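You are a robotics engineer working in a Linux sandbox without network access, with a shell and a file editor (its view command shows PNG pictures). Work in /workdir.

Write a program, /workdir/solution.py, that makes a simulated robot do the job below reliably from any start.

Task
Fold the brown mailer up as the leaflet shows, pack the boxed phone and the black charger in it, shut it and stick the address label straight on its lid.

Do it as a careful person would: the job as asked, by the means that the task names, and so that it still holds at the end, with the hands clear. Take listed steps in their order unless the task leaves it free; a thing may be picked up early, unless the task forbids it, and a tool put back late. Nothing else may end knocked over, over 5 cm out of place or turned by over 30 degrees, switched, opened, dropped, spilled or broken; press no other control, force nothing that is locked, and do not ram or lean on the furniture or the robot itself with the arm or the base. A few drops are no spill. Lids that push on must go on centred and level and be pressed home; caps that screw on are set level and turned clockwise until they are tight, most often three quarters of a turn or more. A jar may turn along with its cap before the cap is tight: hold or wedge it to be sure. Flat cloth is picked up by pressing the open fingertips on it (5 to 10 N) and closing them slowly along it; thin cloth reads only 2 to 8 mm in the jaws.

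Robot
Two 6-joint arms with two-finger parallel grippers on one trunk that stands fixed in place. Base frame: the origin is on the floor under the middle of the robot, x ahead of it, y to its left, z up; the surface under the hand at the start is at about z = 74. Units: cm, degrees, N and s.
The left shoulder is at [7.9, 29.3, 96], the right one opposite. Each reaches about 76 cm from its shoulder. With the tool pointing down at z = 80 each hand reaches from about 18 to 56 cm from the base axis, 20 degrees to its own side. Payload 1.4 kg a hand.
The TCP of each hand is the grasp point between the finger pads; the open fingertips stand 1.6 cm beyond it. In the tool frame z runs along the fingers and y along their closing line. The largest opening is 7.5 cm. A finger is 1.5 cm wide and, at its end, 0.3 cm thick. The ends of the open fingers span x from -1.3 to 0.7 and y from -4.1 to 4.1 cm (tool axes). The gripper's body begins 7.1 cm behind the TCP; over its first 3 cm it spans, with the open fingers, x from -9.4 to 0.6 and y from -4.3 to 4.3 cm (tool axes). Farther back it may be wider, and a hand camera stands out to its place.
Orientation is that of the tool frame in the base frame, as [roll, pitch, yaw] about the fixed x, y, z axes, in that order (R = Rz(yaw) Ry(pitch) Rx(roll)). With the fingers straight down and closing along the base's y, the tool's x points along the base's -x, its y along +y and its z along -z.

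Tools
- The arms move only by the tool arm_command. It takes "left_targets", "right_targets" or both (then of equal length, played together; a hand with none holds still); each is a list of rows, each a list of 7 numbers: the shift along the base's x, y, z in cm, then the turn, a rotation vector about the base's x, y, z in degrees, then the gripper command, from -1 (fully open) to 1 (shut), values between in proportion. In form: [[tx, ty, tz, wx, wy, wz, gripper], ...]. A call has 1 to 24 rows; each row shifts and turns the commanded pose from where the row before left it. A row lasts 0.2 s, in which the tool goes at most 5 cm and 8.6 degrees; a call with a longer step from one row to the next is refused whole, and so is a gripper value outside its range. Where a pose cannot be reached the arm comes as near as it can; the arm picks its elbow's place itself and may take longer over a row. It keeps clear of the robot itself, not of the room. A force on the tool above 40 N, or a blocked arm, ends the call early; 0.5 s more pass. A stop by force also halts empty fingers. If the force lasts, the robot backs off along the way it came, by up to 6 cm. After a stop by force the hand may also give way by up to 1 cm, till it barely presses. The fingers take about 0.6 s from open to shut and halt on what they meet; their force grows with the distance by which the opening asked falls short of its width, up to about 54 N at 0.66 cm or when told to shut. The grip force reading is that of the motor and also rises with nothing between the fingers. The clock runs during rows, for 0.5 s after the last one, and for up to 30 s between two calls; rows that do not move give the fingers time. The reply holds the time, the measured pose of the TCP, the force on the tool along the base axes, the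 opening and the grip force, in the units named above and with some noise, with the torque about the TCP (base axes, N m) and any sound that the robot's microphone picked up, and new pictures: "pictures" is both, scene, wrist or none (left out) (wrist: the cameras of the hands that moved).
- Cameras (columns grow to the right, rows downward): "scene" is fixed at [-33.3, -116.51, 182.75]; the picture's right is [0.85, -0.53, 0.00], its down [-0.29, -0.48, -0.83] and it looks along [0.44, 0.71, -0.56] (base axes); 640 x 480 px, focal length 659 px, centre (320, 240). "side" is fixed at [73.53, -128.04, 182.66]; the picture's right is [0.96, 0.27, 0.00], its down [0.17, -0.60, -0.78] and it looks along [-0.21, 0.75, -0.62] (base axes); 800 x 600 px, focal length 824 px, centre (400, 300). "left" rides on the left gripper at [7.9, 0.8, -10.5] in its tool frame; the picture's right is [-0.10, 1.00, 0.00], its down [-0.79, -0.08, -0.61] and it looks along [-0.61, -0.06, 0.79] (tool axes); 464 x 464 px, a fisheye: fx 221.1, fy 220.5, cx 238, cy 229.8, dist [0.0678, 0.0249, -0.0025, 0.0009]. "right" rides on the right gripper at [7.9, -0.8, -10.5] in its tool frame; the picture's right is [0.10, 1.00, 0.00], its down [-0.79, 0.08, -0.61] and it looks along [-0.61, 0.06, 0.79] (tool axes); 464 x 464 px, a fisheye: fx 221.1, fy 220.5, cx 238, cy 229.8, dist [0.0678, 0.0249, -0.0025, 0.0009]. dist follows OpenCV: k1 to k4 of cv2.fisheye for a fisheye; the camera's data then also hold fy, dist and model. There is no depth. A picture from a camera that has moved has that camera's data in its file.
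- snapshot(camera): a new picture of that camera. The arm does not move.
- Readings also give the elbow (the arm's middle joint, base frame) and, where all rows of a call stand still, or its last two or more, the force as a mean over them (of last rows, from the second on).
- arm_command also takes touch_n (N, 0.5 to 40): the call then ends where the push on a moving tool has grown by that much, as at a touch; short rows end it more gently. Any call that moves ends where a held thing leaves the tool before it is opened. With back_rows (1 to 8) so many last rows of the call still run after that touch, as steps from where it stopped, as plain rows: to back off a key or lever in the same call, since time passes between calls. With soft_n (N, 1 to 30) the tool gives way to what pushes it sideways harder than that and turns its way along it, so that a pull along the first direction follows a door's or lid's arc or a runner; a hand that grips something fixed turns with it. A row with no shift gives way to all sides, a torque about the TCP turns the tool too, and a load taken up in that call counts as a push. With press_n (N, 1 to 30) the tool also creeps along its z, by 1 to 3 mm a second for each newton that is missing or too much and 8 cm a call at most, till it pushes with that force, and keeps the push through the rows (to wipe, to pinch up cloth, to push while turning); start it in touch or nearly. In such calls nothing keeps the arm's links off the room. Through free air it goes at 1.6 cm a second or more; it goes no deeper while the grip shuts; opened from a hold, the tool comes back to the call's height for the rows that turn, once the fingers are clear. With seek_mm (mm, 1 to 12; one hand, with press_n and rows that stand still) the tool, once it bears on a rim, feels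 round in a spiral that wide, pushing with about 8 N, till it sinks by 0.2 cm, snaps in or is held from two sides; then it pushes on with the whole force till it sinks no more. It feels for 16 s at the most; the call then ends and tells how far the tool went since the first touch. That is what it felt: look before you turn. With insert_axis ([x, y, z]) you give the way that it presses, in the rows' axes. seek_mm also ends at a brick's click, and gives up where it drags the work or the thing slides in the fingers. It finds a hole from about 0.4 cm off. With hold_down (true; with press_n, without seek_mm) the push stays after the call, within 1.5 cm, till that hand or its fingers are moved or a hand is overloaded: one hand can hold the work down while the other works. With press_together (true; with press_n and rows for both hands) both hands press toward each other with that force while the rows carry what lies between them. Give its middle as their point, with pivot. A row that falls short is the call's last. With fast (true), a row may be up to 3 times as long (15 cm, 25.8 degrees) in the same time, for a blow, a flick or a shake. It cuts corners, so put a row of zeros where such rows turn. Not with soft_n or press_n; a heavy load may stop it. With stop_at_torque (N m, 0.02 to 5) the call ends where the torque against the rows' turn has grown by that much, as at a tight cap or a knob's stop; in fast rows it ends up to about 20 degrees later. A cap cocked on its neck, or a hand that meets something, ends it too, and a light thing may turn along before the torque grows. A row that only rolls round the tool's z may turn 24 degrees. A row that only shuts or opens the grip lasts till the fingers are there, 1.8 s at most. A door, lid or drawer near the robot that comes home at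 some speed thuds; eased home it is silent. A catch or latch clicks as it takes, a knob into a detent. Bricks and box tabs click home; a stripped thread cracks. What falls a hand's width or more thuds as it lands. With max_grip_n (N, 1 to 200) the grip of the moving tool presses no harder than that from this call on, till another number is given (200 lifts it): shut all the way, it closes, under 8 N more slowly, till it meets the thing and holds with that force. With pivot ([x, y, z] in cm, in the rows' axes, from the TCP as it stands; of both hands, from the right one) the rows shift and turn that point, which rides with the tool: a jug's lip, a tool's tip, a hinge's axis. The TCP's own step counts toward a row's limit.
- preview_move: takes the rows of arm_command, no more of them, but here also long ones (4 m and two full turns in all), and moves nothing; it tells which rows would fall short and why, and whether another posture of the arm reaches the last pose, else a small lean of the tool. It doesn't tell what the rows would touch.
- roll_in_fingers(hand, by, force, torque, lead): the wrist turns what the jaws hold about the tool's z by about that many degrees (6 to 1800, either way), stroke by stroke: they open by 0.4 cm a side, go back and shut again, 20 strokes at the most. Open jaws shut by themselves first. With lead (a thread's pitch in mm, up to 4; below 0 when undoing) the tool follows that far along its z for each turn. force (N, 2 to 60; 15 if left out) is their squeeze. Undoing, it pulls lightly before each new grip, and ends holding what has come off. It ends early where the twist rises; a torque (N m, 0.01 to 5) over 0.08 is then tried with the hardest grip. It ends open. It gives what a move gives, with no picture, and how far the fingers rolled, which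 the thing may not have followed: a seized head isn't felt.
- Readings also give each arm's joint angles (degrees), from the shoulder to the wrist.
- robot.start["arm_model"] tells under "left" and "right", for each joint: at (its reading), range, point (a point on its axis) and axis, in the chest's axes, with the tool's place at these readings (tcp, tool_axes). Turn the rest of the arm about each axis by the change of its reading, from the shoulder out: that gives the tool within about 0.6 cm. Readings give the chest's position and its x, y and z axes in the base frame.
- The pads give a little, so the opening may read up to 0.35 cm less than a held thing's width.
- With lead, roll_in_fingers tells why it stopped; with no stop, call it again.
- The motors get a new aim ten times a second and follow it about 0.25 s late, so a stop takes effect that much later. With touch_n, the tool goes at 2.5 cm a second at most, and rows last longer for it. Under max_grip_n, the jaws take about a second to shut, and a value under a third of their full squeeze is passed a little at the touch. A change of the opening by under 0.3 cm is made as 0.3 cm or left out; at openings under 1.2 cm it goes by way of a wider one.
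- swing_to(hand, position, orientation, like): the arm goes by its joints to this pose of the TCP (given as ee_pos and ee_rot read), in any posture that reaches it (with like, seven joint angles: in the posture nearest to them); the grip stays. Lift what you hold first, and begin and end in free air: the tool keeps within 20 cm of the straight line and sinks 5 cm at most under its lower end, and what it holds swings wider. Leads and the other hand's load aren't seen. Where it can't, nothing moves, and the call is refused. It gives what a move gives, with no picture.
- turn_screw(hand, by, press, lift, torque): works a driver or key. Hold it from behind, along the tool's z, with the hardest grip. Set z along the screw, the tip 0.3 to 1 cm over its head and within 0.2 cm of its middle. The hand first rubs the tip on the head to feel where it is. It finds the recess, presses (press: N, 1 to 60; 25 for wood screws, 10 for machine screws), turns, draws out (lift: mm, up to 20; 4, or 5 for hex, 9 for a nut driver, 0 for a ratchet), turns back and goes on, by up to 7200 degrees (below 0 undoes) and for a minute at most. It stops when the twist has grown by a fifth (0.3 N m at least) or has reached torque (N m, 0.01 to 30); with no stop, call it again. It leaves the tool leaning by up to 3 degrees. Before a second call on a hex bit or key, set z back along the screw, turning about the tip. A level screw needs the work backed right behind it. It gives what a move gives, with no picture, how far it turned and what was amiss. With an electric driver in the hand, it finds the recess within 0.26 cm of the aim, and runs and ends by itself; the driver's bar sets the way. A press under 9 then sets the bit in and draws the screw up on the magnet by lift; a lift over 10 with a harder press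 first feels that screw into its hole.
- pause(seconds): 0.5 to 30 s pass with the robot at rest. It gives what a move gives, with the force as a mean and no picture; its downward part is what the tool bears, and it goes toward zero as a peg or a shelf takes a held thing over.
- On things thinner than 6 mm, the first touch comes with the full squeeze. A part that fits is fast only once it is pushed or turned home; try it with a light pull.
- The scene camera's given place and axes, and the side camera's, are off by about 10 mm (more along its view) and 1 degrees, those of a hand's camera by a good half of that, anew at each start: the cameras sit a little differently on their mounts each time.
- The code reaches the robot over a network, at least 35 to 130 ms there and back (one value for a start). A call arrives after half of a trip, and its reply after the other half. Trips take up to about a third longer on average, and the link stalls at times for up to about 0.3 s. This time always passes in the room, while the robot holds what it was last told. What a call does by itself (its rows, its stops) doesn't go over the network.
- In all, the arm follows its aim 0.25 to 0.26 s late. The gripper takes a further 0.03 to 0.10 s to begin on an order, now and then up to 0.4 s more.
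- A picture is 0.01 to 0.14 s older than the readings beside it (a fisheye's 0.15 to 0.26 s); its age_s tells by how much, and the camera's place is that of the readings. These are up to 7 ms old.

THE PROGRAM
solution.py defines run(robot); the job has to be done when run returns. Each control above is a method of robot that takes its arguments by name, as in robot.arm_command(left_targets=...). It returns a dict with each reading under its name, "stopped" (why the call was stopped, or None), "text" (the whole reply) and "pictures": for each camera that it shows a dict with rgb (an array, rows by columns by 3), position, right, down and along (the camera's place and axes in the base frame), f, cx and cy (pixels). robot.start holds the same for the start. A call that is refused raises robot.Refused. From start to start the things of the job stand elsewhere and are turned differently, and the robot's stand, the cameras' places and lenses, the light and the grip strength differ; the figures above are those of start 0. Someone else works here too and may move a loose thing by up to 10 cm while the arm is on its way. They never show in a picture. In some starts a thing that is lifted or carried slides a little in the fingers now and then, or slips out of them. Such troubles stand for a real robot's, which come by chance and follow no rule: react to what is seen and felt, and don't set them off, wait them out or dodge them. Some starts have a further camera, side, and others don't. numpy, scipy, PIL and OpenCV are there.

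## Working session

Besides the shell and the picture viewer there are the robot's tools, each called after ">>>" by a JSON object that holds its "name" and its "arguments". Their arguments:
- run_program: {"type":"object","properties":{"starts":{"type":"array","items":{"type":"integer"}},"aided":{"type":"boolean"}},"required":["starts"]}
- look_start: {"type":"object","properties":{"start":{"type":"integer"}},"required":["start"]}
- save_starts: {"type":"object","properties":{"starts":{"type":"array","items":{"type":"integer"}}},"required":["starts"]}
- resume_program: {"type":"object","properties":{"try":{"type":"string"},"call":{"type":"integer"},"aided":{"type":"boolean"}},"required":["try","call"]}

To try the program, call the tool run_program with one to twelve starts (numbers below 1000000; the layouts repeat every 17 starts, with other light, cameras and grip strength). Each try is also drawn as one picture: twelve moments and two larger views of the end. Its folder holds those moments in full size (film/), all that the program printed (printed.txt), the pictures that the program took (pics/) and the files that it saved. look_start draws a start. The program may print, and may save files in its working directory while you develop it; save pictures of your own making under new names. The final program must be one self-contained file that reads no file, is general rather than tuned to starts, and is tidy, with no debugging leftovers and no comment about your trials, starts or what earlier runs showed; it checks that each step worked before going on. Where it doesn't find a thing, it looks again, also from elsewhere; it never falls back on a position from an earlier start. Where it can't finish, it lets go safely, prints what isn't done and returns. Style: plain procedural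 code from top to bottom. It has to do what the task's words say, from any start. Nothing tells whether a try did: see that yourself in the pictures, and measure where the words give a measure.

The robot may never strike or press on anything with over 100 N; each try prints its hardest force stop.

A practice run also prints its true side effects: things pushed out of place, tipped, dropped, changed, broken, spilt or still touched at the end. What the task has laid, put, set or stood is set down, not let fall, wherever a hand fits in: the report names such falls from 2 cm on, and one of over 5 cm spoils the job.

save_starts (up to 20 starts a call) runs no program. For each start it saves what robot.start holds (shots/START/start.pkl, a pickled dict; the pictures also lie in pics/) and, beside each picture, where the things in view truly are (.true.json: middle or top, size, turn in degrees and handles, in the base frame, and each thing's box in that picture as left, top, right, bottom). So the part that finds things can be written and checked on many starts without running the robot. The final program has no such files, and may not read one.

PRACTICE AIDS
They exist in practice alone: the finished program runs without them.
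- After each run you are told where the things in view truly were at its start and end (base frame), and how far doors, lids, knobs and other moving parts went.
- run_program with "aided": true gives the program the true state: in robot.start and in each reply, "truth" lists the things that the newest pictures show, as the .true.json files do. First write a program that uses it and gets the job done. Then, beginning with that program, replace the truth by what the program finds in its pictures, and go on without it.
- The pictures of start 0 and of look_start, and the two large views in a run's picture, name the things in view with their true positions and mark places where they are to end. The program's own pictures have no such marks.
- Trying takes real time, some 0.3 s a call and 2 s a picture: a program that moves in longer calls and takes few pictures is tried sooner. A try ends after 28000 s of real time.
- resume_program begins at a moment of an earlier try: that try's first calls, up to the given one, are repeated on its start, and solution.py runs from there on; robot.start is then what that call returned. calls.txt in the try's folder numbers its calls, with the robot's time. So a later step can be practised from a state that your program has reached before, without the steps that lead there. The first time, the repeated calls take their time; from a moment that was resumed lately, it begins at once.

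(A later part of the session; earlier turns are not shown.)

```bash
cd /workdir; cat src/p7_fold.py
```

```text
from p6_handle import *


# ---------------------------------------------------------------- folding the box
# A crease springs back to about half of the furthest that it has been bent, so what has to stay
# up by itself is first folded flat.

SIDE_U, SIDE_LEAN = -0.7, 26


def fold(name):
    return S.mailer.folds.get(name, 0)


def fold_back_ear(hand):
    """Lifts the flat ear's edge by the friction of a finger's pad, then pushes the ear over and flat."""
    def pose(out, height, tilt, force=None):
        return aim(hand, (7.8, EAR_V + out, height), lean(12, tilt), opening=5, finger=OUT, force=force)

    origin, axes = mirrored(OTHER[hand])
    reach = np.linalg.norm((origin + axes @ (8, 6, 0) - S.arm[OTHER[hand]].points[0])[:2])
    press(OTHER[hand], (8, 6, CARD), lean(np.clip(1.6 * (reach - 41), 15, 38), 10), 12)
    travel({hand: [above(pose(6.5, 0, 15), 10), above(pose(6.5, 0, 15), 3)]})
    if fold(hand + ' back ear') < 12:
        go(hand, pose(6.5, 0, 15), pose(6.5, 0, 15, (0, 0, -4)), speed=1, rest=1)
        go(hand, pose(5.07, 0, 15, (0, -2, -4)), pose(5.07, 0, 15, (0, -8, -3)), speed=1, rest=1)
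        flick = []
        for angle in (14, 28, 42, 55):
            c, s = cos_sin(angle)
            flick.append(pose(5.07 * c, 5.07 * s + 0.7, 15 - 0.4 * angle, (0, -8 * c, -5.6 * s)))
        go(hand, *flick, speed=4.9, turn=8.5)
        go(hand, pose(7, 5, 25), pose(6.3, 1, 25))
    way = [pose(6.3, 0.3, 25), pose(4.2, 0.5, 25), pose(3.3, 1.2, 25, (0, -2, 0))]
    for angle in range(40, 161, 20):
        c, s = cos_sin(angle)
        way.append(pose(3.6 * c, 3.6 * s + CARD, 25 - 0.06 * angle, (0, -1.5 * s, 1.5 * c)))
    go(hand, *way, pose(-3.6, 0.6, 15, (0, 0, -8)), speed=1.5, rest=1)
    go(hand, pose(-3.6, 0.9, 15), pose(-1, 6, 15), pose(2, 9, 15))


def back_ear_stands(hand):
    name = hand + ' back ear'
    return 72 < look([{name: 90}], {name: (0, 120)})[name] < 115


def back_ear_pose(hand, angle, tilt, opening=0., push=0.):
    """Jaws round the standing back ear, when the back wall is at this angle."""
    c, s = cos_sin(angle)
    point = (DEPTH + 3.3 * c - 2.9 * s, EAR_V, CARD / 2 + 3.3 * s + 2.9 * c)
    return aim(hand, point, lean(tilt, 0), opening=opening, force=-UP * push)


def take_back_ear(hand, angle, tilt):
    travel({hand: [above(back_ear_pose(hand, angle, tilt + 8, 4.5), 7)]})
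    go(hand, back_ear_pose(hand, angle, tilt, 4.5), rest=1)
    grip(hand, 0, max_grip_n=200)
    if read_opening(hand) < 0.08:
        raise Trouble(f'the {hand} back ear is not in the fingers')


def slide_blank(hand):
    """Takes the blank by a standing ear and slides it to its place."""
    park(OTHER[hand])
    take_back_ear(hand, fold('back'), 14)
    way = []
    for pose in slide_way(S.mailer, S.place):
        S.mailer = moved(pose, **S.mailer.folds)
        way.append(back_ear_pose(hand, fold('back'), 14, push=0.5))
    go(hand, *way, speed=1.5, turn=3, rest=2)
    let_go(hand)


def out_of_place(distance, angle):
    return np.linalg.norm(S.mailer.origin - S.place.origin) > distance or abs(heading(S.mailer.axes)) > angle


def blank_in_place():
    look()
    return not out_of_place(2, 5)


def keep_in_place():
    if out_of_place(3.5, 9):
        slide_blank('right')
        look()


def turn_back_wall(hand, angles, upright, push=3.):
    """Turns the back wall by the ear in the jaws; the fingers point straight down at the angle `upright`."""
    go(hand, *[back_ear_pose(hand, angle, angle - upright, push=push) for angle in angles], rest=2)


def crease_back_wall():
    """Bends the back wall for good, so that the lid's weight can tip the front of the blank up."""
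    keep_in_place()
    start = fold('back')
    take_back_ear('right', start, 1)
    turn_back_wall('right', np.linspace(start, start + 54 - fold('base'), 9), start - 1)
    turn_back_wall('right', start + vec(45, 36, 27, 19), start - 1, 1)
    let_go('right')


def back_wall_creased():
    folds = look([{'base': 0, 'back': 19}], {'base': (0, 32), 'back': (0, 32)})
    return folds['base'] + folds['back'] > 12


def push_front_wall(end):
    """The left hand's near finger pushes the front wall round its crease, as hard as that takes."""
    def pose(angle, force=None):
        c, s = cos_sin(angle)
        point = (-DEPTH - 4.6 * c - 0.3 * s, 3.5, 0.45 + 4.6 * s - 0.3 * c)
        opening = OPEN - 1.5 * ramp(angle, 60, 110)
        return aim('left', point, lean(24 * ramp(angle, 178, 30), 28), OUT, opening, FRONT, force)

    angle, push = -99, 2.
    for _ in range(24):
        u, _, z = fingertip('left', FRONT)
        before, angle = angle, np.degrees(np.arctan2(z - 0.45, -DEPTH - u)) + 4
        if angle > end - 4 or push == 12 and angle < before + 1:
            break
        push = np.clip(push + 0.2 * (14 - angle + before), 2, 12)
        c, s = cos_sin(angle)
        go('left', pose(min(angle + 14, end), (push * s, 0, push * c)), speed=1.2)
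    if end > 150:
        go('left', pose(178, (0, 0, -11)), speed=1, rest=1)
    go('left', *[pose(back) for back in np.arange(min(angle, 170), 0.57 * end - 30, -15)], speed=2)
    go('left', shifted(S.command['left'], S.mailer.axes[:, 0] * -1.5 - S.command['left'][1][:, 2] * 4))


def lift_front_wall():
    """Pressing the creased back wall down tips the front up. A finger goes under the front wall and
    keeps it up while the base is pressed down again."""
    def under(distance, depth, tilt, push=0.):
        c, s = cos_sin(tipped)
        point = (DEPTH - distance * c - depth * s, 3.5, max(distance * s - depth * c, 0.6))
        return aim('left', point, lean(tilt, 28), OUT, OPEN, FRONT, vec(push, 0, push))

    def on_base(angle, push=0.):
        c, s = cos_sin(angle)
        return aim('right', (DEPTH - 7.6 * c, 0.5, CARD + 7.6 * s), lean(5, 28), force=-UP * push)

    keep_in_place()
    tipped = fold('base') + fold('back')
    press('right', (8.5, 0.5, CARD), lean(8, 24), 4)
    travel({'left': [above(under(18.6, 1.8, 7), 9), under(18.6, 1.8, 7)]})
    go('left', under(16.5, 2.4, 18), under(14.3, 2.6, 28), speed=1, rest=1)
    rise('right', height=7)
    travel({'right': [above(on_base(tipped), 5), above(on_base(tipped), 1.5)]})
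    for share, push, backing in ((0.8, 1, 0), (0.5, 4, 1.5), (0.2, 7, 3), (0, 13, 4)):
        move({'right': [on_base(tipped * share, push)], 'left': [under(14.3, 2.6, 28, backing)]}, speed=0.6)
    push_front_wall(95)


def front_wall_lifted():
    return look([{'front': 40}], {'front': (0, 70)})['front'] > 24


def fold_front_wall():
    keep_in_place()
    press('right', (2.8, 0.5, CARD), lean(5, 28), 14)
    c, s = cos_sin(fold('front'))
    outside = aim('left', (-DEPTH - 6.5 * c - 1.8, 3.5, 4.6 * s - 0.8), lean(12, 28), OUT, OPEN, FRONT)
    travel({'left': [above(outside, 9), outside]})
    push_front_wall(170)


def front_wall_stands():
    ears = {hand + ' front ear': (-50, 10) for hand in HANDS}
    folds = look([{'front': 88, **dict.fromkeys(ears, -35)}, {'front': 40}], {'front': (0, 110), **ears})
    return 80 < folds['front'] < 110


def fold_front_ear(hand):
    """Turns the ear of the standing front wall inward in the jaws, then pinches it flat on the wall."""
    def gripped(angle, opening, jaws=None, radius=3.9):
        (c, s), (jaw_c, jaw_s) = cos_sin(angle), cos_sin(angle if jaws is None else jaws)
        point = vec(-DEPTH, EAR_V, CARD / 2) + wall @ (radius * s, radius * c, 3.4)
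        return aim(hand, point, wall @ -UP, wall @ (-jaw_s, -jaw_c, 0), opening, (-jaw_c, jaw_s, 0))

    def swept(angle, opening, push=0.):
        c, s = cos_sin(angle)
        point = (-DEPTH + 3.3 * s - 0.9 * max(c, 0) - 0.2 * min(c, 0), EAR_V + 3.3 * c + 1.8 * s * s, 3.4)
        return aim(hand, point, lean(0, 22), OUT, opening, BACK, vec(c, -s, 0) * push)

    keep_in_place()
    wall = rot_y(fold('front') - 90)
    press(OTHER[hand], (-0.5, 13, CARD), lean(12, 8), 12)
    if fold(hand + ' front ear') < 62:
        closing = [gripped(angle, opening, 35, 3.6) for angle, opening in zip(
            (-62, -45, -30, -15, 0, 8, 15, 25, 35), (OPEN, 7, 6, 5, 4, 3, 2, 1, 0.5))]
        clear = shifted(closing[0], closing[0][1][:, 0] * 1.8)
        travel({hand: [above(clear, 9), above(clear, 4)]})
        go(hand, clear, speed=1.5)
        go(hand, *closing, speed=1, rest=1, max_grip_n=25)
        go(hand, gripped(35, 0), rest=3)
        go(hand, *[gripped(angle, 0) for angle in range(50, 151, 10)], rest=1)
        go(hand, *[gripped(angle, 0) for angle in range(140, 89, -10)])
        go(hand, gripped(90, 3), gripped(90, 3), above(gripped(90, 3), 6), max_grip_n=200)
    go(hand, above(swept(60, 7), 7), swept(60, 7))
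    closing = zip((80, 100, 120, 135, 150, 165), (7, 7, 6, 4.5, 3, 2))
    go(hand, *[swept(angle, opening, 1) for angle, opening in closing], speed=0.8, rest=1)
    go(hand, aim(hand, (0.15 - DEPTH, 6.2, 3.4), lean(0, 22), OUT), speed=0.5, rest=4, max_grip_n=200)
    go(hand, *[swept(angle, opening) for angle, opening in ((165, 2), (140, 4), (120, 6), (90, 7))], speed=1)
    go(hand, above(swept(80, 7), 7), speed=2)


def front_ear_stands(hand):
    name = hand + ' front ear'
    return look([{name: 92}], {name: (-50, 110)})[name] > 80


def hold_back_wall_up():
    """Leaves the left hand holding the back wall by its ear. The right wrist starts the turn,
    and while both hands hold, they slide the box to where its sides have room."""
    start = fold('back')
    take_back_ear('right', start, -2)
    turn_back_wall('right', np.linspace(start, 50, 9), start + 2)
    take_back_ear('left', 50, 2)
    S.mailer = moved(S.side_place, **{**S.mailer.folds, 'base': 0, 'back': 50})
    move({'right': [back_ear_pose('right', 50, 48 - start, push=2)], 'left': [back_ear_pose('left', 50, 2, push=2)]},
         speed=1.2, turn=3, rest=1)
    let_go('right')
    turn_back_wall('left', np.linspace(50, 88, 7), 48)
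    S.holder = 'left'


def trim_back_wall():
    """A side's rim goes over the back ear only while the back wall is a little short of upright."""
    for _ in range(4):
        folds = look([{'base': 0, 'back': 87}], {'back': (70, 100), 'lid': (-10, 6)})
        excess = folds['back'] + max(folds['lid'], 0) - 86.6
        if abs(excess) < 1.8:
            break
        origin, axes = mirrored('left')
        go('left', turned(S.command['left'], origin + axes[:, 0] * DEPTH, axes[:, 1] * excess), turn=2, rest=1)


def square_front_wall():
    """Pushes the front wall in till its ears stand on the base, so that the sides' rims fit over them."""
    def pose(gap):
        return aim('right', (-DEPTH - gap, 5, 5), lean(-6, 28), OUT)

    travel({'right': [above(pose(4), 7), pose(4)]})
    go('right', pose(1.5), pose(-0.1), speed=0.8, rest=1)
    go('right', pose(3), above(pose(3), 6), speed=1.5)


def astride(hand, z, opening, v=9.5, push=0.):
    """Jaws round a side wall, clear of both the front wall and the lid."""
    return aim(hand, (SIDE_U, v, z), lean(SIDE_LEAN, 0), opening=opening, force=-UP * push)


def hold_wall(hand):
    if not holds(hand):
        travel({hand: [above(astride(hand, 3.6, 4), 7)]})
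        go(hand, astride(hand, 3.6, 4), rest=1)
        grip(hand, 0, max_grip_n=200)
    go(hand, astride(hand, 3.6, 0, push=4), speed=1, rest=1)
    S.holder = hand


def side_pose(hand, v, z, tilt, opening, force=None):
    """The inner fingertip on a point over the middle of a side, the fingers leaning inward."""
    return aim(hand, (SIDE_U, v, z), lean(SIDE_LEAN / cos_sin(tilt)[0] ** 0.8, tilt), FRONT, opening, IN, force)


def raise_side(hand, rock, bearing):
    """The other hand rocks the box so that the fingertips get under the side, which they then push up
    while the box is borne down again."""
    def pose(angle, radius, tilt, opening):
        c, s = cos_sin(angle)
        return side_pose(hand, WIDTH + radius * c, radius * s, tilt, opening, vec(0, -s, c))

    holder = OTHER[hand]
    origin, axes = mirrored(holder)
    v, z = vec(*cos_sin(rock - 2)) * (23.42 + WIDTH) - (WIDTH, 1.9)
    rise(hand)
    travel({hand: [side_pose(hand, v + 2.5, 16, 35, 0)]})
    level, height = bearing_on(holder, origin + axes @ (bearing, -WIDTH, 0), -UP * 4), fingertip(holder)[2]
    go(holder, turned(S.command[holder], origin + axes[:, 1] * WIDTH, axes[:, 0] * rock * SIDE[hand]), turn=4, rest=1)
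    if fingertip(holder)[2] < height - 0.8:
        S.holder = None
        raise Trouble('the box slipped in the fingers')
    travel({hand: [side_pose(hand, v + 2.5, z, 35, 0)]})
    go(hand, side_pose(hand, v - 1.5, z, 35, 0), speed=1.2, rest=1)
    move({hand: [pose(angle, 11.3, 40, 0) for angle in np.linspace(5 + 2 * rock, 48, 4)], holder: [level]},
         speed=1.2, turn=4, rest=1)
    go(hand, pose(58, 11.3, 48, 3.5), pose(74, 10.9, 52, 6), speed=1.2)


def roll_side(hand, curled):
    """Rolls the side's outer half in over the ears while the outer finger backs the wall. The inner finger
    first draws the narrow rim over, then rides up so that the tabs clear the base. A side that is
    curled from an earlier roll is first stood up by its wall alone."""
    def pose(angle, radius, tilt, push, pull=0.):
        c, s = cos_sin(angle)
        v, z = 9.5 + radius * c + 0.45 * s, 6.65 + radius * s - 0.45 * c
        opening = min(7, (10.2 - v) / cos_sin(tilt)[0] + 5 * ramp(angle, 150, 100))
        force = vec(0, -s, c) * push + vec(0, c, s) * pull
        return side_pose(hand, v, z, tilt, opening, force * (0.3 if curled else 1) + vec(0, -2.2 * curled, 0))

    S.heard = ''
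    way = [pose(100, 4.3, 55, 2), pose(120, 4, 55, 3), pose(135, 3.8, 52, 3), pose(150, 3.8, 46, 3)]
    if curled:
        way = [side_pose(hand, 12, 9.6, 55, 7), side_pose(hand, 5.4, 10, 55, 7)]
        travel({hand: [above(way[0], 9), above(way[0], 2)]})
    go(hand, *way, pose(165, 4, 40, 3), pose(180, 4.5, 32, 3, 1), speed=1.2, rest=1)
    if np.linalg.norm(S.reading[hand + '_contact_force']) > 11:
        raise Trouble(f'the {hand} side does not roll over')
    go(hand, pose(195, 5.2, 22, 2, 1), pose(210, 5.7, 12, 1.5), pose(225, 5.7, 5, 1, -1), pose(240, 5.6, 0, 0, -2),
       speed=0.8, rest=1, max_grip_n=200)


def clicked():
    return S.heard.count('click') > 1


def lock_side(hand):
    """Pinches the rolled wall flat, takes it anew with a lighter grip and pushes down: the inner finger
    drags the tabs into their slots."""
    for squeeze in (20, 26, 16, 20, 32):
        if read_opening(hand) > 1.15:
            go(hand, astride(hand, 1.3, 2.8, 8.7), astride(hand, 1.4, 1.9, 9.1), astride(hand, 1.7, 0),
               speed=0.2, rest=4, max_grip_n=200)
        if read_opening(hand) < 0.5:
            raise Trouble(f'the {hand} side is not in the fingers')
        if read_opening(hand) < 1.15 and not clicked():
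            go(hand, astride(hand, 1.9, 1.3), rest=2)
            go(hand, astride(hand, 1.9, 0), rest=5, max_grip_n=squeeze)
            for push in (12, 19, 24, 28):
                if not clicked() and fingertip(hand)[2] > 0.8:
                    go(hand, astride(hand, 1.7, 0, push=push), speed=1, rest=1)
            go(hand, astride(hand, 1.7, 0), speed=1.5, rest=1)
        if clicked():
            break


def fold_side(hand):
    if hand == 'right':
        if not holds('left'):
            hold_back_wall_up()
        trim_back_wall()
        square_front_wall()
    else:
        hold_wall('right')
    wall, liner = fold(hand + ' wall'), fold(hand + ' liner')
    if wall > 75 and liner > 85:
        travel({hand: [above(astride(hand, 3.6, 4), 7)]})
        go(hand, astride(hand, 3.6, 4), rest=1)
    elif wall > 30 and liner > 35:
        roll_side(hand, curled=True)
    else:
        raise_side(hand, *{'right': (9, 3.5), 'left': (20, 2)}[hand])
        roll_side(hand, curled=False)
    lock_side(hand)
    let_go(hand)


def side_locked(hand):
    """A side whose tabs are not in their slots springs back."""
    wall, rim, liner = (f'{hand} {part}' for part in ('wall', 'rim', 'liner'))
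    locked = {wall: 90, rim: 82, liner: 98, 'front': 88, 'back': 88, hand + ' front ear': 90, hand + ' back ear': 90}
    outcomes = [locked, {wall: 50, rim: 45, liner: 60}, {wall: 40, rim: 4, liner: 4}]
    if look(outcomes, {wall: (0, 95)})[wall] < 75 or not clicked():
        return False
    S.mailer = moved(S.mailer, **locked)
    S.locked |= {name for name in locked if hand in name}
    let_go(OTHER[hand])
    return True
```

```bash
cd /workdir; cat src/p2_arm.py; cat src/p9_main.py; cat harness.py
```

```text
from p1_math import *


# ---------------------------------------------------------------- the arms

JOINTS = [0, 1, 3, 4, 5, 6]
STIFFNESS = vec(72, 70, 80, 12, 10.5, 10.5)  # N m per radian
TIP = 1.6
OPEN = 7.5
STAND = vec(15.1, 86)  # the front and the top of the robot's stand
GRIPPER = np.array([(x, side * y, z, radius) for side in (1, -1) for x, y, z, radius in (
    (0.3, 4.1, -0.4, 1.7), (9.1, 0, -12.5, 1.9), (-7.6, 3.3, -7, 4.1), (-0.5, 5.1, -6, 2.5), (-3.4, 0, -13.4, 3.5),
    (-2.8, 0, -17.9, 4), (-8, 0, -11.8, 2.4))])  # the balls that the robot keeps off itself, in the tool's frame


def set_up(robot):
    start = robot.start
    S.robot, S.reading, S.heard, S.holder, S.carried, S.locked = robot, start, '', None, None, set()
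    S.arm, S.error, S.command, S.things, S.astray = {}, {}, {}, {}, dict.fromkeys(HANDS, False)
    for hand in HANDS:
        model, chest = start['arm_model'][hand], vec(*start['chest position'])
        u, _, vt = np.linalg.svd(np.array(model['tool_axes']).T)
        S.arm[hand] = SimpleNamespace(
            zero=np.array(model['at'])[JOINTS], limits=(np.array(model['range'])[JOINTS] + (1, -1)).T,
            points=np.array(model['point'])[JOINTS] + chest, axes=unit(np.array(model['axis'])[JOINTS]),
            tcp=chest + model['tcp'], R=u @ vt)
        S.error[hand] = np.zeros(15)  # joint offsets, shift of the shoulder, shift and turn of the camera
        S.command[hand] = (*read_pose(hand), read_opening(hand))


def read_pose(hand):
    roll, pitch, yaw = S.reading[hand + '_ee_rot']
    return vec(*S.reading[hand + '_ee_pos']), rot_z(yaw) @ rot_y(pitch) @ rot_x(roll)


def read_joints(hand):
    return np.array(S.reading[hand + '_joint angles'], float)[JOINTS]


def read_opening(hand):
    return float(np.clip(S.reading[hand + '_gripper_width'], 0, OPEN))


def forward(hand, q):
    """TCP, tool frame, joint places and joint axes at these joint angles."""
    arm = S.arm[hand]
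    R, t, points, axes = np.eye(3), np.zeros(3), [], []
    for point, axis, angle in zip(arm.points, arm.axes, q - arm.zero):
        points.append(R @ point + t)
        axes.append(R @ axis)
        R = R @ rot(axis * angle)
        t = points[-1] - R @ point
    return R @ arm.tcp + t, R @ arm.R, np.array(points), np.array(axes)


def inverse(hand, point, R, lever):
    """The joint readings that truly put the end of a lever in the tool's frame on a point. Where the
    joints cannot give the frame R as well, the tool leans. Also returns the misses in cm and degrees."""
    arm, offset, point = S.arm[hand], S.error[hand][:6], point - S.error[hand][6:9]
    q = arm.zero.copy()
    for weight in [15] * 20 + [3] * 15 + [1.5] * 10:
        tcp, frame, points, axes = forward(hand, q + offset)
        end, twist = tcp + frame @ lever, rotvec(R @ frame.T)
        miss = np.r_[point - end, weight * np.radians(twist)]
        if np.linalg.norm(miss) < 0.01:
            break
        J = np.r_[np.cross(axes, end - points).T, weight * axes.T]
        J[:, np.where(J.T @ miss > 0, q >= arm.limits[1], q <= arm.limits[0])] = 0
        step = np.degrees(np.linalg.solve(J.T @ J + 0.3 * np.eye(6), J.T @ miss))
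        q = np.clip(q + step * 25 / max(25, abs(step).max()), *arm.limits)
    return q, np.linalg.norm(miss[:3]), np.linalg.norm(twist)


def corrected(hand, q, p, R, error):
    """Where the tool truly is when it is read at (p, R)."""
    read, true = forward(hand, q), forward(hand, q + error[:6])
    return p + true[0] - read[0] + error[6:9], true[1] @ read[1].T @ R


def true_pose(hand):
    return corrected(hand, read_joints(hand), *read_pose(hand), S.error[hand])


def wound_up(hand, q, point, force):
    """The joint angles to ask for so that the soft arm stands at q and pushes on a point with a force."""
    _, _, points, axes = forward(hand, q + S.error[hand][:6])
    torque = np.cross(axes, point - points) @ force / 100
    return np.clip(q + np.degrees(torque / STIFFNESS), *S.arm[hand].limits)


def goal(hand, point, R, opening=0., finger=0., force=None, give=22):
    """The command that puts a fingertip (finger = 1 or -1 along the tool's y, 0 for between the two)
    on a point, pushing with `force`. The tool leans by up to `give` degrees if it must."""
    q, miss, leaning = inverse(hand, point, R, vec(0, finger * opening / 2, TIP))
    if miss > 0.5 or leaning > give:
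        raise Trouble(f'the {hand} hand cannot reach {np.round(point)}')
    return *forward(hand, q if force is None else wound_up(hand, q, point, force))[:2], opening


def bearing_on(hand, point, force):
    """The hand's command, changed so that what it holds pushes on a point with that much more force."""
    q, (p, R, opening) = read_joints(hand), S.command[hand]
    now, then = forward(hand, q), forward(hand, wound_up(hand, q, point, force))
    return p + then[0] - now[0], then[1] @ now[1].T @ R, opening


def shifted(command, shift, opening=None):
    return command[0] + shift, command[1], command[2] if opening is None else opening


def turned(command, pivot, turn):
    return pivot + rot(turn) @ (command[0] - pivot), rot(turn) @ command[1], command[2]


def stand_gap(command):
    """How far the gripper keeps from the robot's own stand."""
    centres = command[0] + GRIPPER[:, :3] @ command[1].T
    beyond = centres[:, ::2] - STAND
    return (np.linalg.norm(np.maximum(beyond, 0), axis=1) + np.minimum(beyond.max(1), 0) - GRIPPER[:, 3]).min()


def off_the_stand(command):
    for _ in range(20):
        if stand_gap(command) < 0.6:
            command = turned(command, command[0] + command[1][:, 2] * TIP, (0, 2, 0))
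    return command


def toward(start, end, distance, angle):
    """The command that leaves `start` for `end` by at most so many cm and degrees."""
    shift, twist = end[0] - start[0], rotvec(end[1] @ start[1].T)
    shift = unit(shift) * min(distance, np.linalg.norm(shift))
    twist = unit(twist) * min(angle, np.linalg.norm(twist))
    return start[0] + shift, rot(twist) @ start[1], end[2]


def apart(a, b):
    return vec(np.linalg.norm(b[0] - a[0]), np.linalg.norm(rotvec(b[1] @ a[1].T)))


def rows_along(start, way, speed, turn):
    """Commands at most `speed` cm and `turn` degrees apart that lead through a list of commands."""
    rows = []
    for a, b in zip([start] + way, way):
        count = max(1, int(np.ceil(max(apart(a, b) / (speed, turn)))))
        rows += [off_the_stand(toward(a, b, *apart(a, b) * k / count)) for k in range(1, count + 1)]
    return rows


def play(ways, options):
    """Sends one call's rows, keeps track of the commanded poses and returns how many rows ran."""
    sent, targets = {hand: [S.command[hand]] for hand in ways}, {}
    for hand, rows in sent.items():
        for wanted in ways[hand]:
            rows.append(toward(rows[-1], wanted, 4.95, 8.55))
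        targets[hand + '_targets'] = [
            [*map(float, b[0] - a[0]), *map(float, rotvec(b[1] @ a[1].T)), float(1 - 2 * b[2] / OPEN)]
            for a, b in zip(rows, rows[1:])]
    S.reading = S.robot.arm_command(**targets, **options)
    S.heard += S.reading.get('heard') or ''
    stopped = S.reading['stopped']
    short = {key.split()[0]: text for key, text in S.reading.items() if 'out of reach' in key}
    ended = re.search(r'row (\d+)', stopped or ''.join(short.values()))
    for hand, rows in sent.items():
        ran = min(int(ended[1]), len(rows) - 1) if ended else len(rows) - 1
        lack = re.search(r'short by ([\d.]+) cm and ([\d.]+)', short.get(hand, ''))
        reached = toward(rows[ran], rows[ran - 1], *map(float, lack.groups())) if lack else rows[ran]
        S.command[hand] = *reached[:2], rows[ran][2]
        S.astray[hand] |= hand in short
    for hand in HANDS if stopped else ():
        S.command[hand], S.astray[hand] = (*read_pose(hand), S.command[hand][2]), True
    if stopped and 'left the tool' not in stopped:
        raise Trouble(stopped)
    return ran


def move(ways, speed=3., turn=8., rest=0, **options):
    """Leads each hand through its list of commands; `rest` rows at the end stand still."""
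    ways = {hand: rows_along(S.command[hand], way, speed, turn) for hand, way in ways.items()}
    count = max(map(len, ways.values())) + rest
    ways = {hand: way + way[-1:] * (count - len(way)) for hand, way in ways.items()}
    done = 0
    while done < count:
        done += play({hand: way[done:done + 24] for hand, way in ways.items()}, options)
    for hand, way in ways.items():
        if S.astray[hand] and not S.reading['stopped'] and apart(S.command[hand], way[-1])[0] > 3:
            raise Trouble(f'the {hand} hand did not get to its place')


def travel(ways, **options):
    """A quick move that ends in free air, where what the hand sags is made up for from then on."""
    move(ways, speed=4.8, turn=8.2, rest=2, **options)
    for hand in ways:
        command, reading = S.command[hand], (*read_pose(hand), S.command[hand][2])
        lag = apart(command, reading)
        if lag[0] > 3 and not S.astray[hand]:
            raise Trouble(f'the {hand} hand is held up')
        S.command[hand] = toward(command, reading, *lag * (1 if S.astray[hand] else 0.3))
        S.astray[hand] = False


def go(hand, *way, **options):
    move({hand: list(way)}, **options)


def grip(hand, opening, **options):
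    go(hand, shifted(S.command[hand], 0, opening), rest=3, **options)
from p8b_label import *


# ---------------------------------------------------------------- the job

def make_room():
    plan_room()
    for name in ('charger', 'phone'):
        if in_the_way(name):
            set_aside(name)


def room_made():
    rise(*HANDS)
    for name in ('charger', 'phone'):
        spot(name, 'right')
    look()
    return not (in_the_way('charger') or in_the_way('phone'))


def for_each(text, act, check, things=HANDS):
    return [(text.format(thing), partial(act, thing), partial(check, thing)) for thing in things]


STEPS = [
    ('find the things', survey, things_found),
    ('make room', make_room, room_made),
    ('fold a back ear', lambda: fold_back_ear(S.first), lambda: back_ear_stands(S.first)),
    ('slide the blank to its place', lambda: slide_blank(S.first), blank_in_place),
    ('fold the other back ear', lambda: fold_back_ear(OTHER[S.first]), lambda: back_ear_stands(OTHER[S.first])),
    ('crease the back wall', crease_back_wall, back_wall_creased),
    ('lift the front wall', lift_front_wall, front_wall_lifted),
    ('fold the front wall', fold_front_wall, front_wall_stands),
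    *for_each('fold the {} front ear', fold_front_ear, front_ear_stands),
    *for_each('roll the {} side in', fold_side, side_locked, ('right', 'left')),
    *for_each('pack the {}', pack, packed, ('phone', 'charger')),
    *for_each('fold the {} wing', fold_wing, wing_stands),
    ('fold the flap', fold_flap, flap_folded),
    ('tuck the flap in', tuck_flap, flap_tucked),
    ('shut the lid', shut_lid, lid_shut),
    ('turn the box', turn_box, box_turned),
    ('take the label', take_label, label_taken),
    ('lay the label on the lid', lay_label, label_on_lid),
    ('press the label on straight', press_label, label_straight),
]


def back_off():
    """Puts back what is being carried and frees the hands, but for one that holds the box."""
    if S.carried and holding(S.carried[0]):
        put_down(*S.carried, height=11)
    S.carried = None
    for hand in sorted(HANDS, key=read_opening, reverse=True):
        if not holds(hand) and (read_opening(hand) > 0.08 or fingertip(hand)[2] < 18):
            attempt('let go', partial(let_go, hand))


def withdraw():
    rise(*HANDS)
    park(*HANDS)


def attempt(name, action):
    """What an action returns, or False if it runs into trouble."""
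    try:
        return action()
    except (Trouble, S.robot.Refused) as trouble:
        print(f'Trouble trying to {name}: {trouble}')
        return False


def carry_out(name, act, check):
    for _ in range(4):
        if attempt(name, act) is False:
            attempt('back off', back_off)
        if attempt(name, check):
            return True
    return False


def run(robot):
    set_up(robot)
    for index, step in enumerate(STEPS):
        if not carry_out(*step):
            print('Not done:', '; '.join(name for name, _, _ in STEPS[index:]))
            S.holder = None
            attempt('back off', back_off)
            break
    else:
        print('The mailer is packed, shut and labelled.')
    attempt('take the hands away', withdraw)
# dev only: recorder + checkpoints around the program in src/
import sys,os,pickle,glob,traceback,importlib,time,json
sys.path[:0]=['/workdir/src','/workdir']
import numpy as np
np.set_printoptions(precision=2,suppress=True,linewidth=220,legacy='1.25')
import p9_main as M, p4_calib, p2_arm
from p9_main import *
MODS=[m for k,m in sys.modules.items() if re.match(r'p\d\w?_',k)]
def patch(name,f):
    for m in MODS:
        if hasattr(m,name): setattr(m,name,f)
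D=SimpleNamespace(n=0,truth={},step='',cam='side',film=False,views=0,split=None,also=None)
def log(*a):
    with open('log.txt','a') as f: print(*a,file=f)
def ab(n): return {'base':'tip','back':'bk','front':'fw','lid':'lid','flap':'flap'}.get(n) or ''.join(w[0] for w in n.replace('brown mailer ','').split())
def tstate(all=False):
    out={ab(k):round(t['now']) for k,t in D.truth.items() if 'now' in t and (all or abs(t['now'])>3)}
    m=D.truth.get('brown mailer'); s=f"M({m['centre'][0]},{m['centre'][1]},{m['yaw']+90:.0f},t{m['tilt']})" if m else ''
    if 'label' in D.step:
        l=D.truth.get('address label'); f=D.truth.get('label feeder',{}); a=m['yaw']+90
        rel=(vec(*l['centre'])-m['centre'])@rot_z(a)
        return s+f" lid={out.get('lid')} L{l['centre']} rel{rel[:2].round(1)} yaw{wrapped(l['yaw']+90-a):.0f} t{l['tilt']} z{l['foot_top_z']} fd{f.get('centre')}"
    return s+' '+' '.join(f'{k}={v}' for k,v in sorted(out.items()))
def where():
    fr=[x for x in traceback.extract_stack() if '/src/p' in x.filename and x.name not in('move','play','carry_out','go','grip','travel','photograph','<listcomp>','<dictcomp>','<genexpr>')]
    return '>'.join(f'{x.name}:{x.lineno}' for x in fr[-2:])
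BIG=('robot','views','reading','sightings','wood','mat','zone','free','arm','mount','places')
class Rec:
    def __init__(f,robot): f.r=robot; f.start=robot.start; f.Refused=robot.Refused; f.take(robot.start,0)
    def take(f,r,n=1):
        D.n+=n
        for t in r.get('truth') or []: D.truth[t['name']]=t
        return r
    def small(f):
        with open('small.pkl','ab') as g: pickle.dump((D.n,{k:v for k,v in vars(S).items() if k not in BIG},tstate()),g)
    def snapshot(f,camera):
        r=f.take(f.r.snapshot(camera=camera)); return r
    def pause(f,**k): return f.take(f.r.pause(**k))
    def preview_move(f,**k): D.n+=1; return f.r.preview_move(**k)
    def arm_command(f,**k):
        keys=[x for x in k if x.endswith('_targets')]; n=len(k[keys[0]])
        if D.film and D.split and where().endswith(tuple(D.split[1:])) and n>D.split[0]:
            for i in range(0,n,D.split[0]):
                r=f.arm_command(**{**k,**{x:k[x][i:i+D.split[0]] for x in keys}})
                if r['stopped']: break
            return r
        f.small()
        with open('rows.pkl','ab') as g: pickle.dump((D.n+1,k),g)
        film=D.film and not where().startswith(D.skip); r=f.take(f.r.arm_command(**k)); S.reading=r; out=[]
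        for h in HANDS:
            if h+'_targets' in k or film:
                t=fingertip(h) if hasattr(S,'mailer') else vec(0,0,0)
                out.append(f"{h[0].upper()}{t.round(1)} w{r[h+'_gripper_width']:.2f} g{r[h+'_grip_force']:.0f} F{np.round(r[h+'_contact_force']).astype(int)}".replace('  ',' '))
        short=[v for x,v in r.items() if 'out of reach' in x]; n=D.n
        if film: f.take(f.r.snapshot(camera=D.cam))
        if film and D.also: f.take(f.r.snapshot(camera=D.also))
        log(f'#{n}',where(),*out,r.get('heard') or '',('STOP '+r['stopped'][:90]) if r['stopped'] else '',('SHORT '+short[0]) if short else '',tstate() if film else '')
        return r
class Strict(Exception): pass
def checkpoint(index):
    D.marks[index]=(D.n,S.reading['time'],pickle.dumps(({k:v for k,v in vars(S).items() if k not in('robot','reading','views')},D.truth)))
    pickle.dump(D.marks,open('marks.pkl','wb'))
def run(robot,until=None,film=(),extra=None,resume=None,skip=('look','zzz'),keep=True,split=None,pre=None,at=None,lead=None,start=None):
    D.split=split; rec=Rec(robot); first=0; D.marks={}; D.skip=tuple(skip)
    D.cam='side' if robot.start['time']>0 or 'side' in robot.start['pictures'] else 'scene'
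    if robot.start['time']>0:
        t=robot.start['time']; cands=[]
        for p in sorted(glob.glob(f'/workdir/runs/{resume}*/marks.pkl')):
            marks=pickle.load(open(p,'rb')); cands+=[(abs(v[1]-t),k,marks) for k,v in marks.items()]
        e,first,marks=min(cands,key=lambda c:c[:2]); D.marks={k:v for k,v in marks.items() if k<first}
        if at:
            first=max(k for k,v in marks.items() if v[0]<=at); D.marks={k:v for k,v in marks.items() if k<=first}
        D.n=marks[first][0]; state,D.truth=pickle.loads(marks[first][2]); S.carried=None; S.locked=set(); vars(S).update(state); S.robot,S.reading=rec,robot.start
        if at:
            D.n=at; small={}; n=0; g=os.path.exists(os.path.dirname(p)+'/small.pkl') and open(os.path.dirname(p)+'/small.pkl','rb')
            while g:
                n,small,_=pickle.load(g)
                if n>=at: break
            vars(S).update(small); log('at',n); first=first+1 if start is None else start
        D.cam=getattr(S,'devcam','side'); log('resumed',first,round(e,2))
    else: set_up(rec); S.devcam=D.cam
    if pre: pre()
    if getattr(D,'strict',True) and robot.start['time']>0: patch('back_off',lambda:(_ for _ in ()).throw(Strict('strict')))
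    if robot.start['time']>0:
        def few(name,act,check):
            for _ in range(getattr(D,'tries',1)):
                if attempt(name,act) is False: attempt('back off',M.back_off)
                if attempt(name,check): return True
        M.carry_out=few
    real_photo=p4_calib.photograph
    def photo(hand):
        snap=rec.snapshot; got={}
        def spy(camera): r=snap(camera); got.update(r['pictures'][camera]); return r
        rec.snapshot=spy; v=real_photo(hand); rec.snapshot=snap; v.n=D.n
        if keep:
            with open('views.pkl','ab') as f: pickle.dump((D.n,D.step,where(),hand,got,{k:x for k,x in S.reading.items() if k not in('pictures','text','truth','arm_model')},dict(S.error),getattr(S,'mailer',None),dict(D.truth)),f)
        return v
    patch('photograph',photo)
    if hasattr(M,'look'):
        real_look=M.look
        def look(*a,**k):
            t0=time.process_time(); r=real_look(*a,**k); m=S.mailer
            log(f"   LOOK {m.origin[0]:.1f},{m.origin[1]:.1f},{heading(m.axes):.0f} z{m.origin[2]-74:.1f} m{getattr(m,'match',0):.2f} {time.process_time()-t0:.0f}s",' '.join(f'{ab(k)}={v:.0f}' for k,v in sorted(m.folds.items()) if abs(v)>3),'| T',tstate()); return r
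        patch('look',look)
    real_see=M.see_label
    def see(*a):
        l=real_see(*a); log('   LOOK label',*((round(l.match,2),(l.origin-S.lid.origin)@S.lid.axes,rotvec(S.lid.axes.T@l.axes).round(1)) if l else ['none']),'| T',tstate()); return l
    patch('see_label',see)
    real_find=M.find
    def find(name,view):
        t=real_find(name,view); T=D.truth.get({'phone':'boxed phone','charger':'black charger','label':'address label'}[name],{})
        if D.step!='find the things': log('   LOOK find',name,round(t.score,2),t.origin[:2].round(1),round(heading(t.axes)),'| T',T.get('centre'),T.get('yaw'),T.get('tilt'))
        return t
    patch('find',find)
    real_plan=M.plan_room
    def plan():
        real_plan()
        for name,t in S.things.items():
            T=D.truth.get({'phone':'boxed phone','charger':'black charger','label':'address label'}[name],{}); log('   NOTE',name,round(getattr(t,'score',-1),2),t.origin[:2].round(1),round(heading(t.axes)),'| T',T.get('centre'),T.get('yaw'))
        log('   NOTE mailer',S.mailer.origin[:2].round(1),round(heading(S.mailer.axes)),len(S.sightings),S.first,'place',S.place.origin[:2],S.side_place.origin[:2],'| T',tstate())
    patch('plan_room',plan)
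    M.print=lambda *a:(print(*a),log(*a))
    try:
        pickle.dump(D.marks,open('marks.pkl','wb'))
        if lead: D.film=bool(film); lead()
        for index,(name,act,check) in list(enumerate(M.STEPS))[first:]:
            S.reading=rec.take(robot.pause(seconds=.5))
            D.step=name; checkpoint(index)
            if until is not None and index>until: break
            D.film=index in film; log(f'== {index} {name} @{D.n}'); t0=time.process_time(); ok=M.carry_out(name,act,check); log(f'   done cpu {time.process_time()-t0:.0f}s',tstate())
            if not ok: raise Trouble('failed four times')
        if extra: D.film=False; extra()
    except (Trouble,Strict,robot.Refused) as e:
        print('TROUBLE',D.step,e); log('TROUBLE',e,'|'.join(f'{x.name}:{x.lineno}' for x in traceback.extract_tb(e.__traceback__)))
    print('end',D.step,tstate())
```

```bash
cd /workdir; cat src/p8b_label.py; ls runs | tail -30; cat build.py
```

```text
from p8_pack import *


# ---------------------------------------------------------------- the label
# The label's near end sticks out from the feeder. The left hand takes it there, with the fingers
# lying along the label, and can lay it down only while they point to the right of straight ahead.

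TAB = 3.07
HINGE = TAB - SIZE['label'][0] / 2
LAYING_HEADING, FLATTEST = -27, 28  # of the fingers, in degrees from straight ahead and from level
LABEL_TILTS = (38, 45, 52)


def label_pose(label, opening=0., ahead=0., lift=0., twist=0.):
    """The left fingertips on the label's near end, which they bend up."""
    camera, turn, tilt = S.label_grasp
    c, s = cos_sin(tilt)
    point = label.origin + label.axes @ (HINGE - 1.5 * c + ahead, -2, 1.5 * s + lift)
    R = label.axes @ rot_x(twist) @ rot_y(tilt) @ rot_z(turn) @ tool_axes(BACK, camera)
    return goal('left', point, R, opening, give=4)


def room_left(command):
    """How far the left hand keeps from its joints' limits, the stand and the wall at the bench's end."""
    q = inverse('left', *command[:2], np.zeros(3))[0] + S.error['left'][:6]
    low, high = S.arm['left'].limits
    wall = table_grid(0, 1.)[0, S.wood[20:60].sum(0) > 12, 1].max() - 1
    reach = max((command[0] + GRIPPER[:, :3] @ command[1].T)[:, 1] + GRIPPER[:, 3])
    return min(min(q - low) / 3, min(high - q) / 3, stand_gap(command), wall - reach)


def choose_label_grasp():
    """(side of the camera, turn, tilt) of the grasp that leaves the arm the most room."""
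    label, merits = S.things['label'], {}
    for S.label_grasp in product((IN, OUT), (0, 8, 15, 22, 30), LABEL_TILTS):
        try:
            room = min(room_left(label_pose(label, ahead=-3)), room_left(label_pose(label, lift=1, twist=-16)))
        except Trouble:
            continue
        merits[S.label_grasp] = min(room, 4) - 0.08 * abs(S.label_grasp[1] - 15) - 0.08 * S.label_grasp[2]
    if not merits:
        raise Trouble('the label lies out of reach')
    S.label_grasp = max(merits, key=merits.get)


def turn_box():
    """Both hands squeeze the box by its sides and slide it to where the label can be laid on it."""
    def squeeze(gap, push=0.):
        return {hand: [aim(hand, (0, WIDTH + 0.4 + gap, 3.3), lean(15 - 0.6 * side * heading(S.mailer.axes), 32),
                           force=vec(0, -push, 0))] for hand, side in SIDE.items()}

    spot('label', 'left')
    choose_label_grasp()
    start = vec(*S.mailer.origin[:2], heading(S.mailer.axes))
    end = vec(44, np.clip(start[1] + 3, -6, 3), LAYING_HEADING - S.label_grasp[1])
    travel({hand: [above(pose, 10), pose] for hand, (pose,) in squeeze(2.5).items()})
    move(squeeze(0), speed=1)
    for pose in np.linspace(start, end, 9):
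        S.mailer.origin, S.mailer.axes = vec(*pose[:2], TABLE), rot_z(pose[2])
        move(squeeze(0, 7), speed=1, turn=4)
    move(squeeze(2.5), speed=1)


def box_turned():
    return lid_shut() and abs(heading(S.mailer.axes) + S.label_grasp[1] - LAYING_HEADING) < 10


def take_label():
    """Pinches the label's free end and peels it off the feeder with a twist."""
    label = spot('label', 'left')
    for _ in range(4):
        choose_label_grasp()
        travel({'left': [label_pose(label, 4.5, -1, 10), label_pose(label, 4.5, -3, 3)]})
        seen = find('label', photograph('left'))
        if seen.score < SURE['label']:
            rise('left', height=20)
            seen = spot('label', 'left')
        change = np.linalg.norm(seen.origin - label.origin)
        label = S.things['label'] = seen
        if change < 1.5 and true_pose('left')[0][2] < TABLE + 15:
            break
    travel({'left': [label_pose(label, 4.5, -3, -0.4)]})
    go('left', label_pose(label, 4.5, 0, -0.4), speed=1, rest=1)
    grip('left', 0, max_grip_n=200)
    for twist in (-4, -8, -12, -16):
        go('left', label_pose(label, 0, 0.1, 0.8, twist), speed=0.7, rest=1)
    go('left', label_pose(label, 0, 0.3, 3, -8), label_pose(label, 0, 0.3, 8), speed=1.5)


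def over_lid(u, v, height, push=0.):
    return aim('right', (u, v, HEIGHT + height), lean(-4, 18), OUT, force=-UP * push)


def lid_face(view):
    """The middle of the lid's top, as this very picture shows it."""
    box, _ = fit_mailer([view], S.mailer, vec(0.6, 0.6, 0.4, 1.5, 1.5, 2), np.full(6, 1e-3), {'lid': 1.5, 'back': 1.5})
    if box.match < 0.4:
        raise Trouble('the lid was not found')
    R, t = (frames[NAMES.index('lid')] for frames in panel_frames(box.origin, box.axes, box.folds))
    return SimpleNamespace(origin=t + R @ (LID_U + LID_LENGTH / 2, 0, -CARD / 2), axes=R @ rot_y(180))


def see_label(guess, rise_of_tab, droops=(0,)):
    """The label near a guess, or None. Its near end rises at about the given angle, and its far end
    hangs lower than the guess by one of the droops, in degrees."""
    view, (length, width, _), fits = photograph('right'), SIZE['label'], []
    white = patches(view)[1]
    for droop, more, u, v in product(droops, (-10, 0, 10), (0, -1, 1), (0, -1.2, 1.2)):
        c, s = cos_sin(rise_of_tab + more - slope(guess.axes[:, 0]) - droop)
        corners = np.array([(x, y, z) for y in (-width / 2, width / 2)
                            for x, z in ((HINGE - TAB * c, TAB * s), (HINGE, 0), (length / 2, 0))])
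        start = SimpleNamespace(origin=guess.origin + guess.axes @ (u, v, -droop / 30), axes=guess.axes @ rot_y(droop))
        fits.append(fit_outline(view, white, corners, start, vec(1, 1, 0.7, 4, 6, 5)))
    return max((fit for fit in fits if fit.match > 0.42), key=lambda fit: fit.match, default=None)


def finger_slope():
    return slope(true_pose('left')[1][:, 2])


def off_lid(height):
    """The label's place, or one above it."""
    return SimpleNamespace(origin=S.lid.origin + S.lid.axes @ (0, -1, height), axes=S.lid.axes)


def label_taken():
    """Brings the label over the lid, where the right camera can tell how it hangs."""
    S.label_grasp = *S.label_grasp[:2], min(LABEL_TILTS)
    waiting = moved(S.mailer, S.mailer.axes[:2, 1] * 12)
    travel({'left': [label_pose(waiting, lift=HEIGHT + 9)]})
    travel({'right': [over_lid(1.8, 0, 13), over_lid(1.8, 0, 10.5)]})
    S.lid = lid_face(photograph('right'))
    travel({'left': [label_pose(waiting, lift=HEIGHT + 7.5), label_pose(off_lid(6.7))]})
    S.label = see_label(off_lid(6.3), finger_slope(), range(-15, 56, 14))
    return S.label is not None


def lay_label():
    """The right camera guides the label onto the lid. The right fingertips then pin it there,
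    for its glue holds on to the left hand's lower finger."""
    if S.label is None and not label_taken():
        raise Trouble('the label is not in the fingers')
    label, S.label = S.label, None
    for _ in range(10):
        height = (label.origin - S.lid.origin) @ S.lid.axes[:, 2]
        if height > 1.3:
            height = np.clip(height - 1.1, 0.7, 1.7 + SIZE['label'][0] / 2 * max(-label.axes[2, 0], 0))
        shift = (off_lid(height).origin - label.origin) @ S.lid.axes
        turn = rotvec(label.axes.T @ S.lid.axes)
        if (abs(shift) < (0.15, 0.6, 0.4)).all() and abs(turn[2]) < 1:
            break
        turn[1] = min(max(turn[1] + 4, FLATTEST - finger_slope()), 0)
        shift, turn = S.lid.axes @ (shift * (0.8, 0.8, 0.9)), S.lid.axes @ (turn * (0.6, 0.8, 0.8))
        go('left', shifted(turned(S.command['left'], label.origin, turn), shift), speed=1, rest=2)
        expected = SimpleNamespace(origin=label.origin + shift, axes=rot(turn) @ label.axes)
        label = see_label(expected, finger_slope(), (0, -10))
        if label is None:
            raise Trouble('the label was lost from sight')
    go('left', above(S.command['left'], S.lid.origin[2] - label.origin[2]), speed=0.4, rest=1)
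    go('right', over_lid(1.8, -1, 1.5), over_lid(1.8, -1, 0), over_lid(1.8, -1, 0, 9), speed=0.6, rest=3)
    grip('left', 1.5)
    go('left', shifted(S.command['left'], S.lid.axes[:, 0] * -3), speed=0.5, rest=1)
    go('left', shifted(S.command['left'], S.lid.axes[:, 0] * -1 + UP * 7), speed=1.5)
    go('right', over_lid(1.8, -1, 0), over_lid(1.8, -1, 3), speed=1.5)


def label_on_lid():
    travel({'left': [aim('left', *OUTLOOKS[-1], frame=ROOM)], 'right': [over_lid(0, 0, 9)]})
    S.lid = lid_face(photograph('right'))
    return see_label(off_lid(0), 11)


def press_label():
    for u, v in ((0, -1), (-3, -1), (-3, 2), (2.5, 2), (2.5, -4), (-3, -4)):
        go('right', over_lid(u, v, 2), over_lid(u, v, 0), over_lid(u, v, 0, 8), speed=1, rest=2)
        go('right', over_lid(u, v, 0), over_lid(u, v, 2), speed=1.5)


def label_straight():
    label = label_on_lid()
    return label and abs(heading(S.lid.axes.T @ label.axes)) < 6 and lid_shut()
133_start150
133_start152
134_start153
134_start154
134_start155
134_start157
134_start160
134_start161
134_start164
134_start165
134_start166
134_start167
134_start168
134_start169
135_start166
136_start166
137_start136
137_start161
137_start171
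137_start173
137_start175
137_start176
137_start179
137_start180
137_start181
137_start182
137_start184
137_start185
138_start179
139_start171
# joins src/p*.py into one file
import re,sys,glob
parts=sorted(glob.glob('/workdir/src/p*.py'),key=lambda p:re.sub(r'p(\d)_',r'p\1a_',p))
text='\n\n'.join(re.sub(r'^from p\d\w* import \*\n+','',open(p).read(),flags=re.M) for p in parts)
open(sys.argv[1] if len(sys.argv)>1 else '/workdir/solution.py','w').write(text)
print(len(text.splitlines()),'lines')
```

```bash
cd /workdir; cat src/p5_survey.py; grep -n "def aim" -B12 -A60 src/p4_calib.py | head -130
```

```text
from p4_calib import *


# ---------------------------------------------------------------- poses
# Poses are written for the left hand in the mailer's frame and mirrored for the right hand.

FRONT, BACK, OUT, IN = (-1, 0, 0), (1, 0, 0), (0, 1, 0), (0, -1, 0)
ROOM = lying(0, 0, 0)


def lean(ahead, inward):
    """The way the fingers point when they lean from straight down."""
    return vec(np.tan(np.radians(ahead)), -np.tan(np.radians(inward)), -1)


def mirrored(hand, frame=None):
    frame = frame or S.mailer
    return vec(*frame.origin[:2], TABLE), rot_z(heading(frame.axes)) * (1, SIDE[hand], 1)


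def aim(hand, point, along, camera=FRONT, opening=0., finger=None, force=None, frame=None):
    """The command that puts a fingertip, the one toward `finger` if given, on a point."""
    origin, axes = mirrored(hand, frame)
    R = tool_axes(axes @ along, axes @ camera)
    sign = 0 if finger is None else np.sign(R[:, 1] @ axes @ finger)
    return goal(hand, origin + axes @ point, R, opening, sign, None if force is None else axes @ force)


def fingertip(hand, finger=None):
    origin, axes = mirrored(hand)
    p, R = true_pose(hand)
    sign = 0 if finger is None else np.sign(R[:, 1] @ axes @ finger)
    return (p + R @ vec(0, sign * read_opening(hand) / 2, TIP) - origin) @ axes


def above(command, height):
    return shifted(command, UP * height)


def rise(*hands, height=14.):
    """Eases off whatever the hands push on and takes the fingertips straight up to a height."""
    here = {hand: (*read_pose(hand), S.command[hand][2]) for hand in hands}
    move({hand: [pose, above(pose, max(height - fingertip(hand)[2], 0))] for hand, pose in here.items()})


def holds(hand):
    return S.holder == hand and read_opening(hand) > 0.08


def let_go(hand):
    """Eases off, opens the jaws if there is card in them and draws them back."""
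    go(hand, (*read_pose(hand), S.command[hand][2]), speed=1.5)
    if 0.08 < read_opening(hand) < 4:
        grip(hand, 4)
    go(hand, shifted(S.command[hand], UP * 2 - S.command[hand][1][:, 2] * 7))
    S.holder = None if S.holder == hand else S.holder


def press(hand, point, along, newtons):
    """Comes down with shut jaws on a point and stays pressing."""
    way = [aim(hand, point, along, force=-UP * push) for push in (0, min(4, newtons), newtons)]
    travel({hand: [above(way[0], 12), above(way[0], 3)]})
    go(hand, *way, speed=0.8, rest=1)


# ---------------------------------------------------------------- the survey

OUTLOOKS = (((34, 17, 23), lean(8, 6)), ((42, 31, 24), lean(22, 0)), ((36, 31, 20), lean(12, 0)))
POSTURES = (((44, 12, 14), lean(15, 10), FRONT), ((46, 10, 12), lean(35, 0), FRONT),
            ((30, 10, 12), lean(-10, 15), FRONT), ((35, 14, 12), lean(0, 0), (-0.5, -0.8, 0)),
            ((33, 15, 14), lean(0, 20), (-0.6, 0.8, 0)), ((38, 6, 11), lean(20, 28), OUT),
            ((36, 14, 13), lean(10, 50), OUT), ((28, 6, 10), lean(15, 28), OUT))


def park(*hands):
    travel({hand: [aim(hand, *OUTLOOKS[-1], frame=ROOM)] for hand in hands})


def survey():
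    """Calibrates both arms and maps the bench."""
    S.mailer, S.sightings, S.places, S.things = lying(36, 0, 0), [], [], {}
    pictures = {hand: [] for hand in HANDS}
    for opening in (OPEN, 0):
        travel({hand: [aim(hand, *OUTLOOKS[0], opening=opening, frame=ROOM)] * 3 for hand in HANDS})
        for hand in HANDS:
            pictures[hand].append(photograph(hand))
    S.mount = {hand: fit_mount(pictures[hand]) for hand in HANDS}
    views = []
    for hand in HANDS:
        S.error[hand][9:] = S.mount[hand][0]
    for outlook in OUTLOOKS:
        travel({hand: [aim(hand, *outlook, frame=ROOM)] for hand in HANDS})
        for hand in HANDS:
            views.append(photograph(hand))
            sight_blank(views[-1])
    for hand in HANDS:
        for posture in POSTURES:
            travel({hand: [aim(hand, *posture, frame=ROOM)]})
            views.append(photograph(hand))
            sight_blank(views[-1])
        park(hand)
    if min(sum(sighting.hand == hand for sighting in S.sightings) for hand in HANDS) < 3:
        raise Trouble('the flat mailer was not found')
    for view in views:
        view.position, view.axes = camera_pose(view, S.error[view.hand])
    wide = views[:2 * len(OUTLOOKS)]
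    S.wood = np.max([from_above(view, abs(view.tones[..., 1]) < 0.25, 0, 1.) for view in wide], 0) > 0.5
    S.mat = np.max([from_above(view, view.tones[..., 2] < -0.45, 0, 1.) for view in wide], 0) > 0.5
    for name, batch in product(SIZE, (wide, views[len(wide):])):
        if name not in S.things:
            best = max((find(name, view) for view in batch), key=lambda thing: thing.score)
            if best.score > SURE[name]:
                S.things[name] = best


def things_found():
    return len(S.things) == len(SIZE)
```

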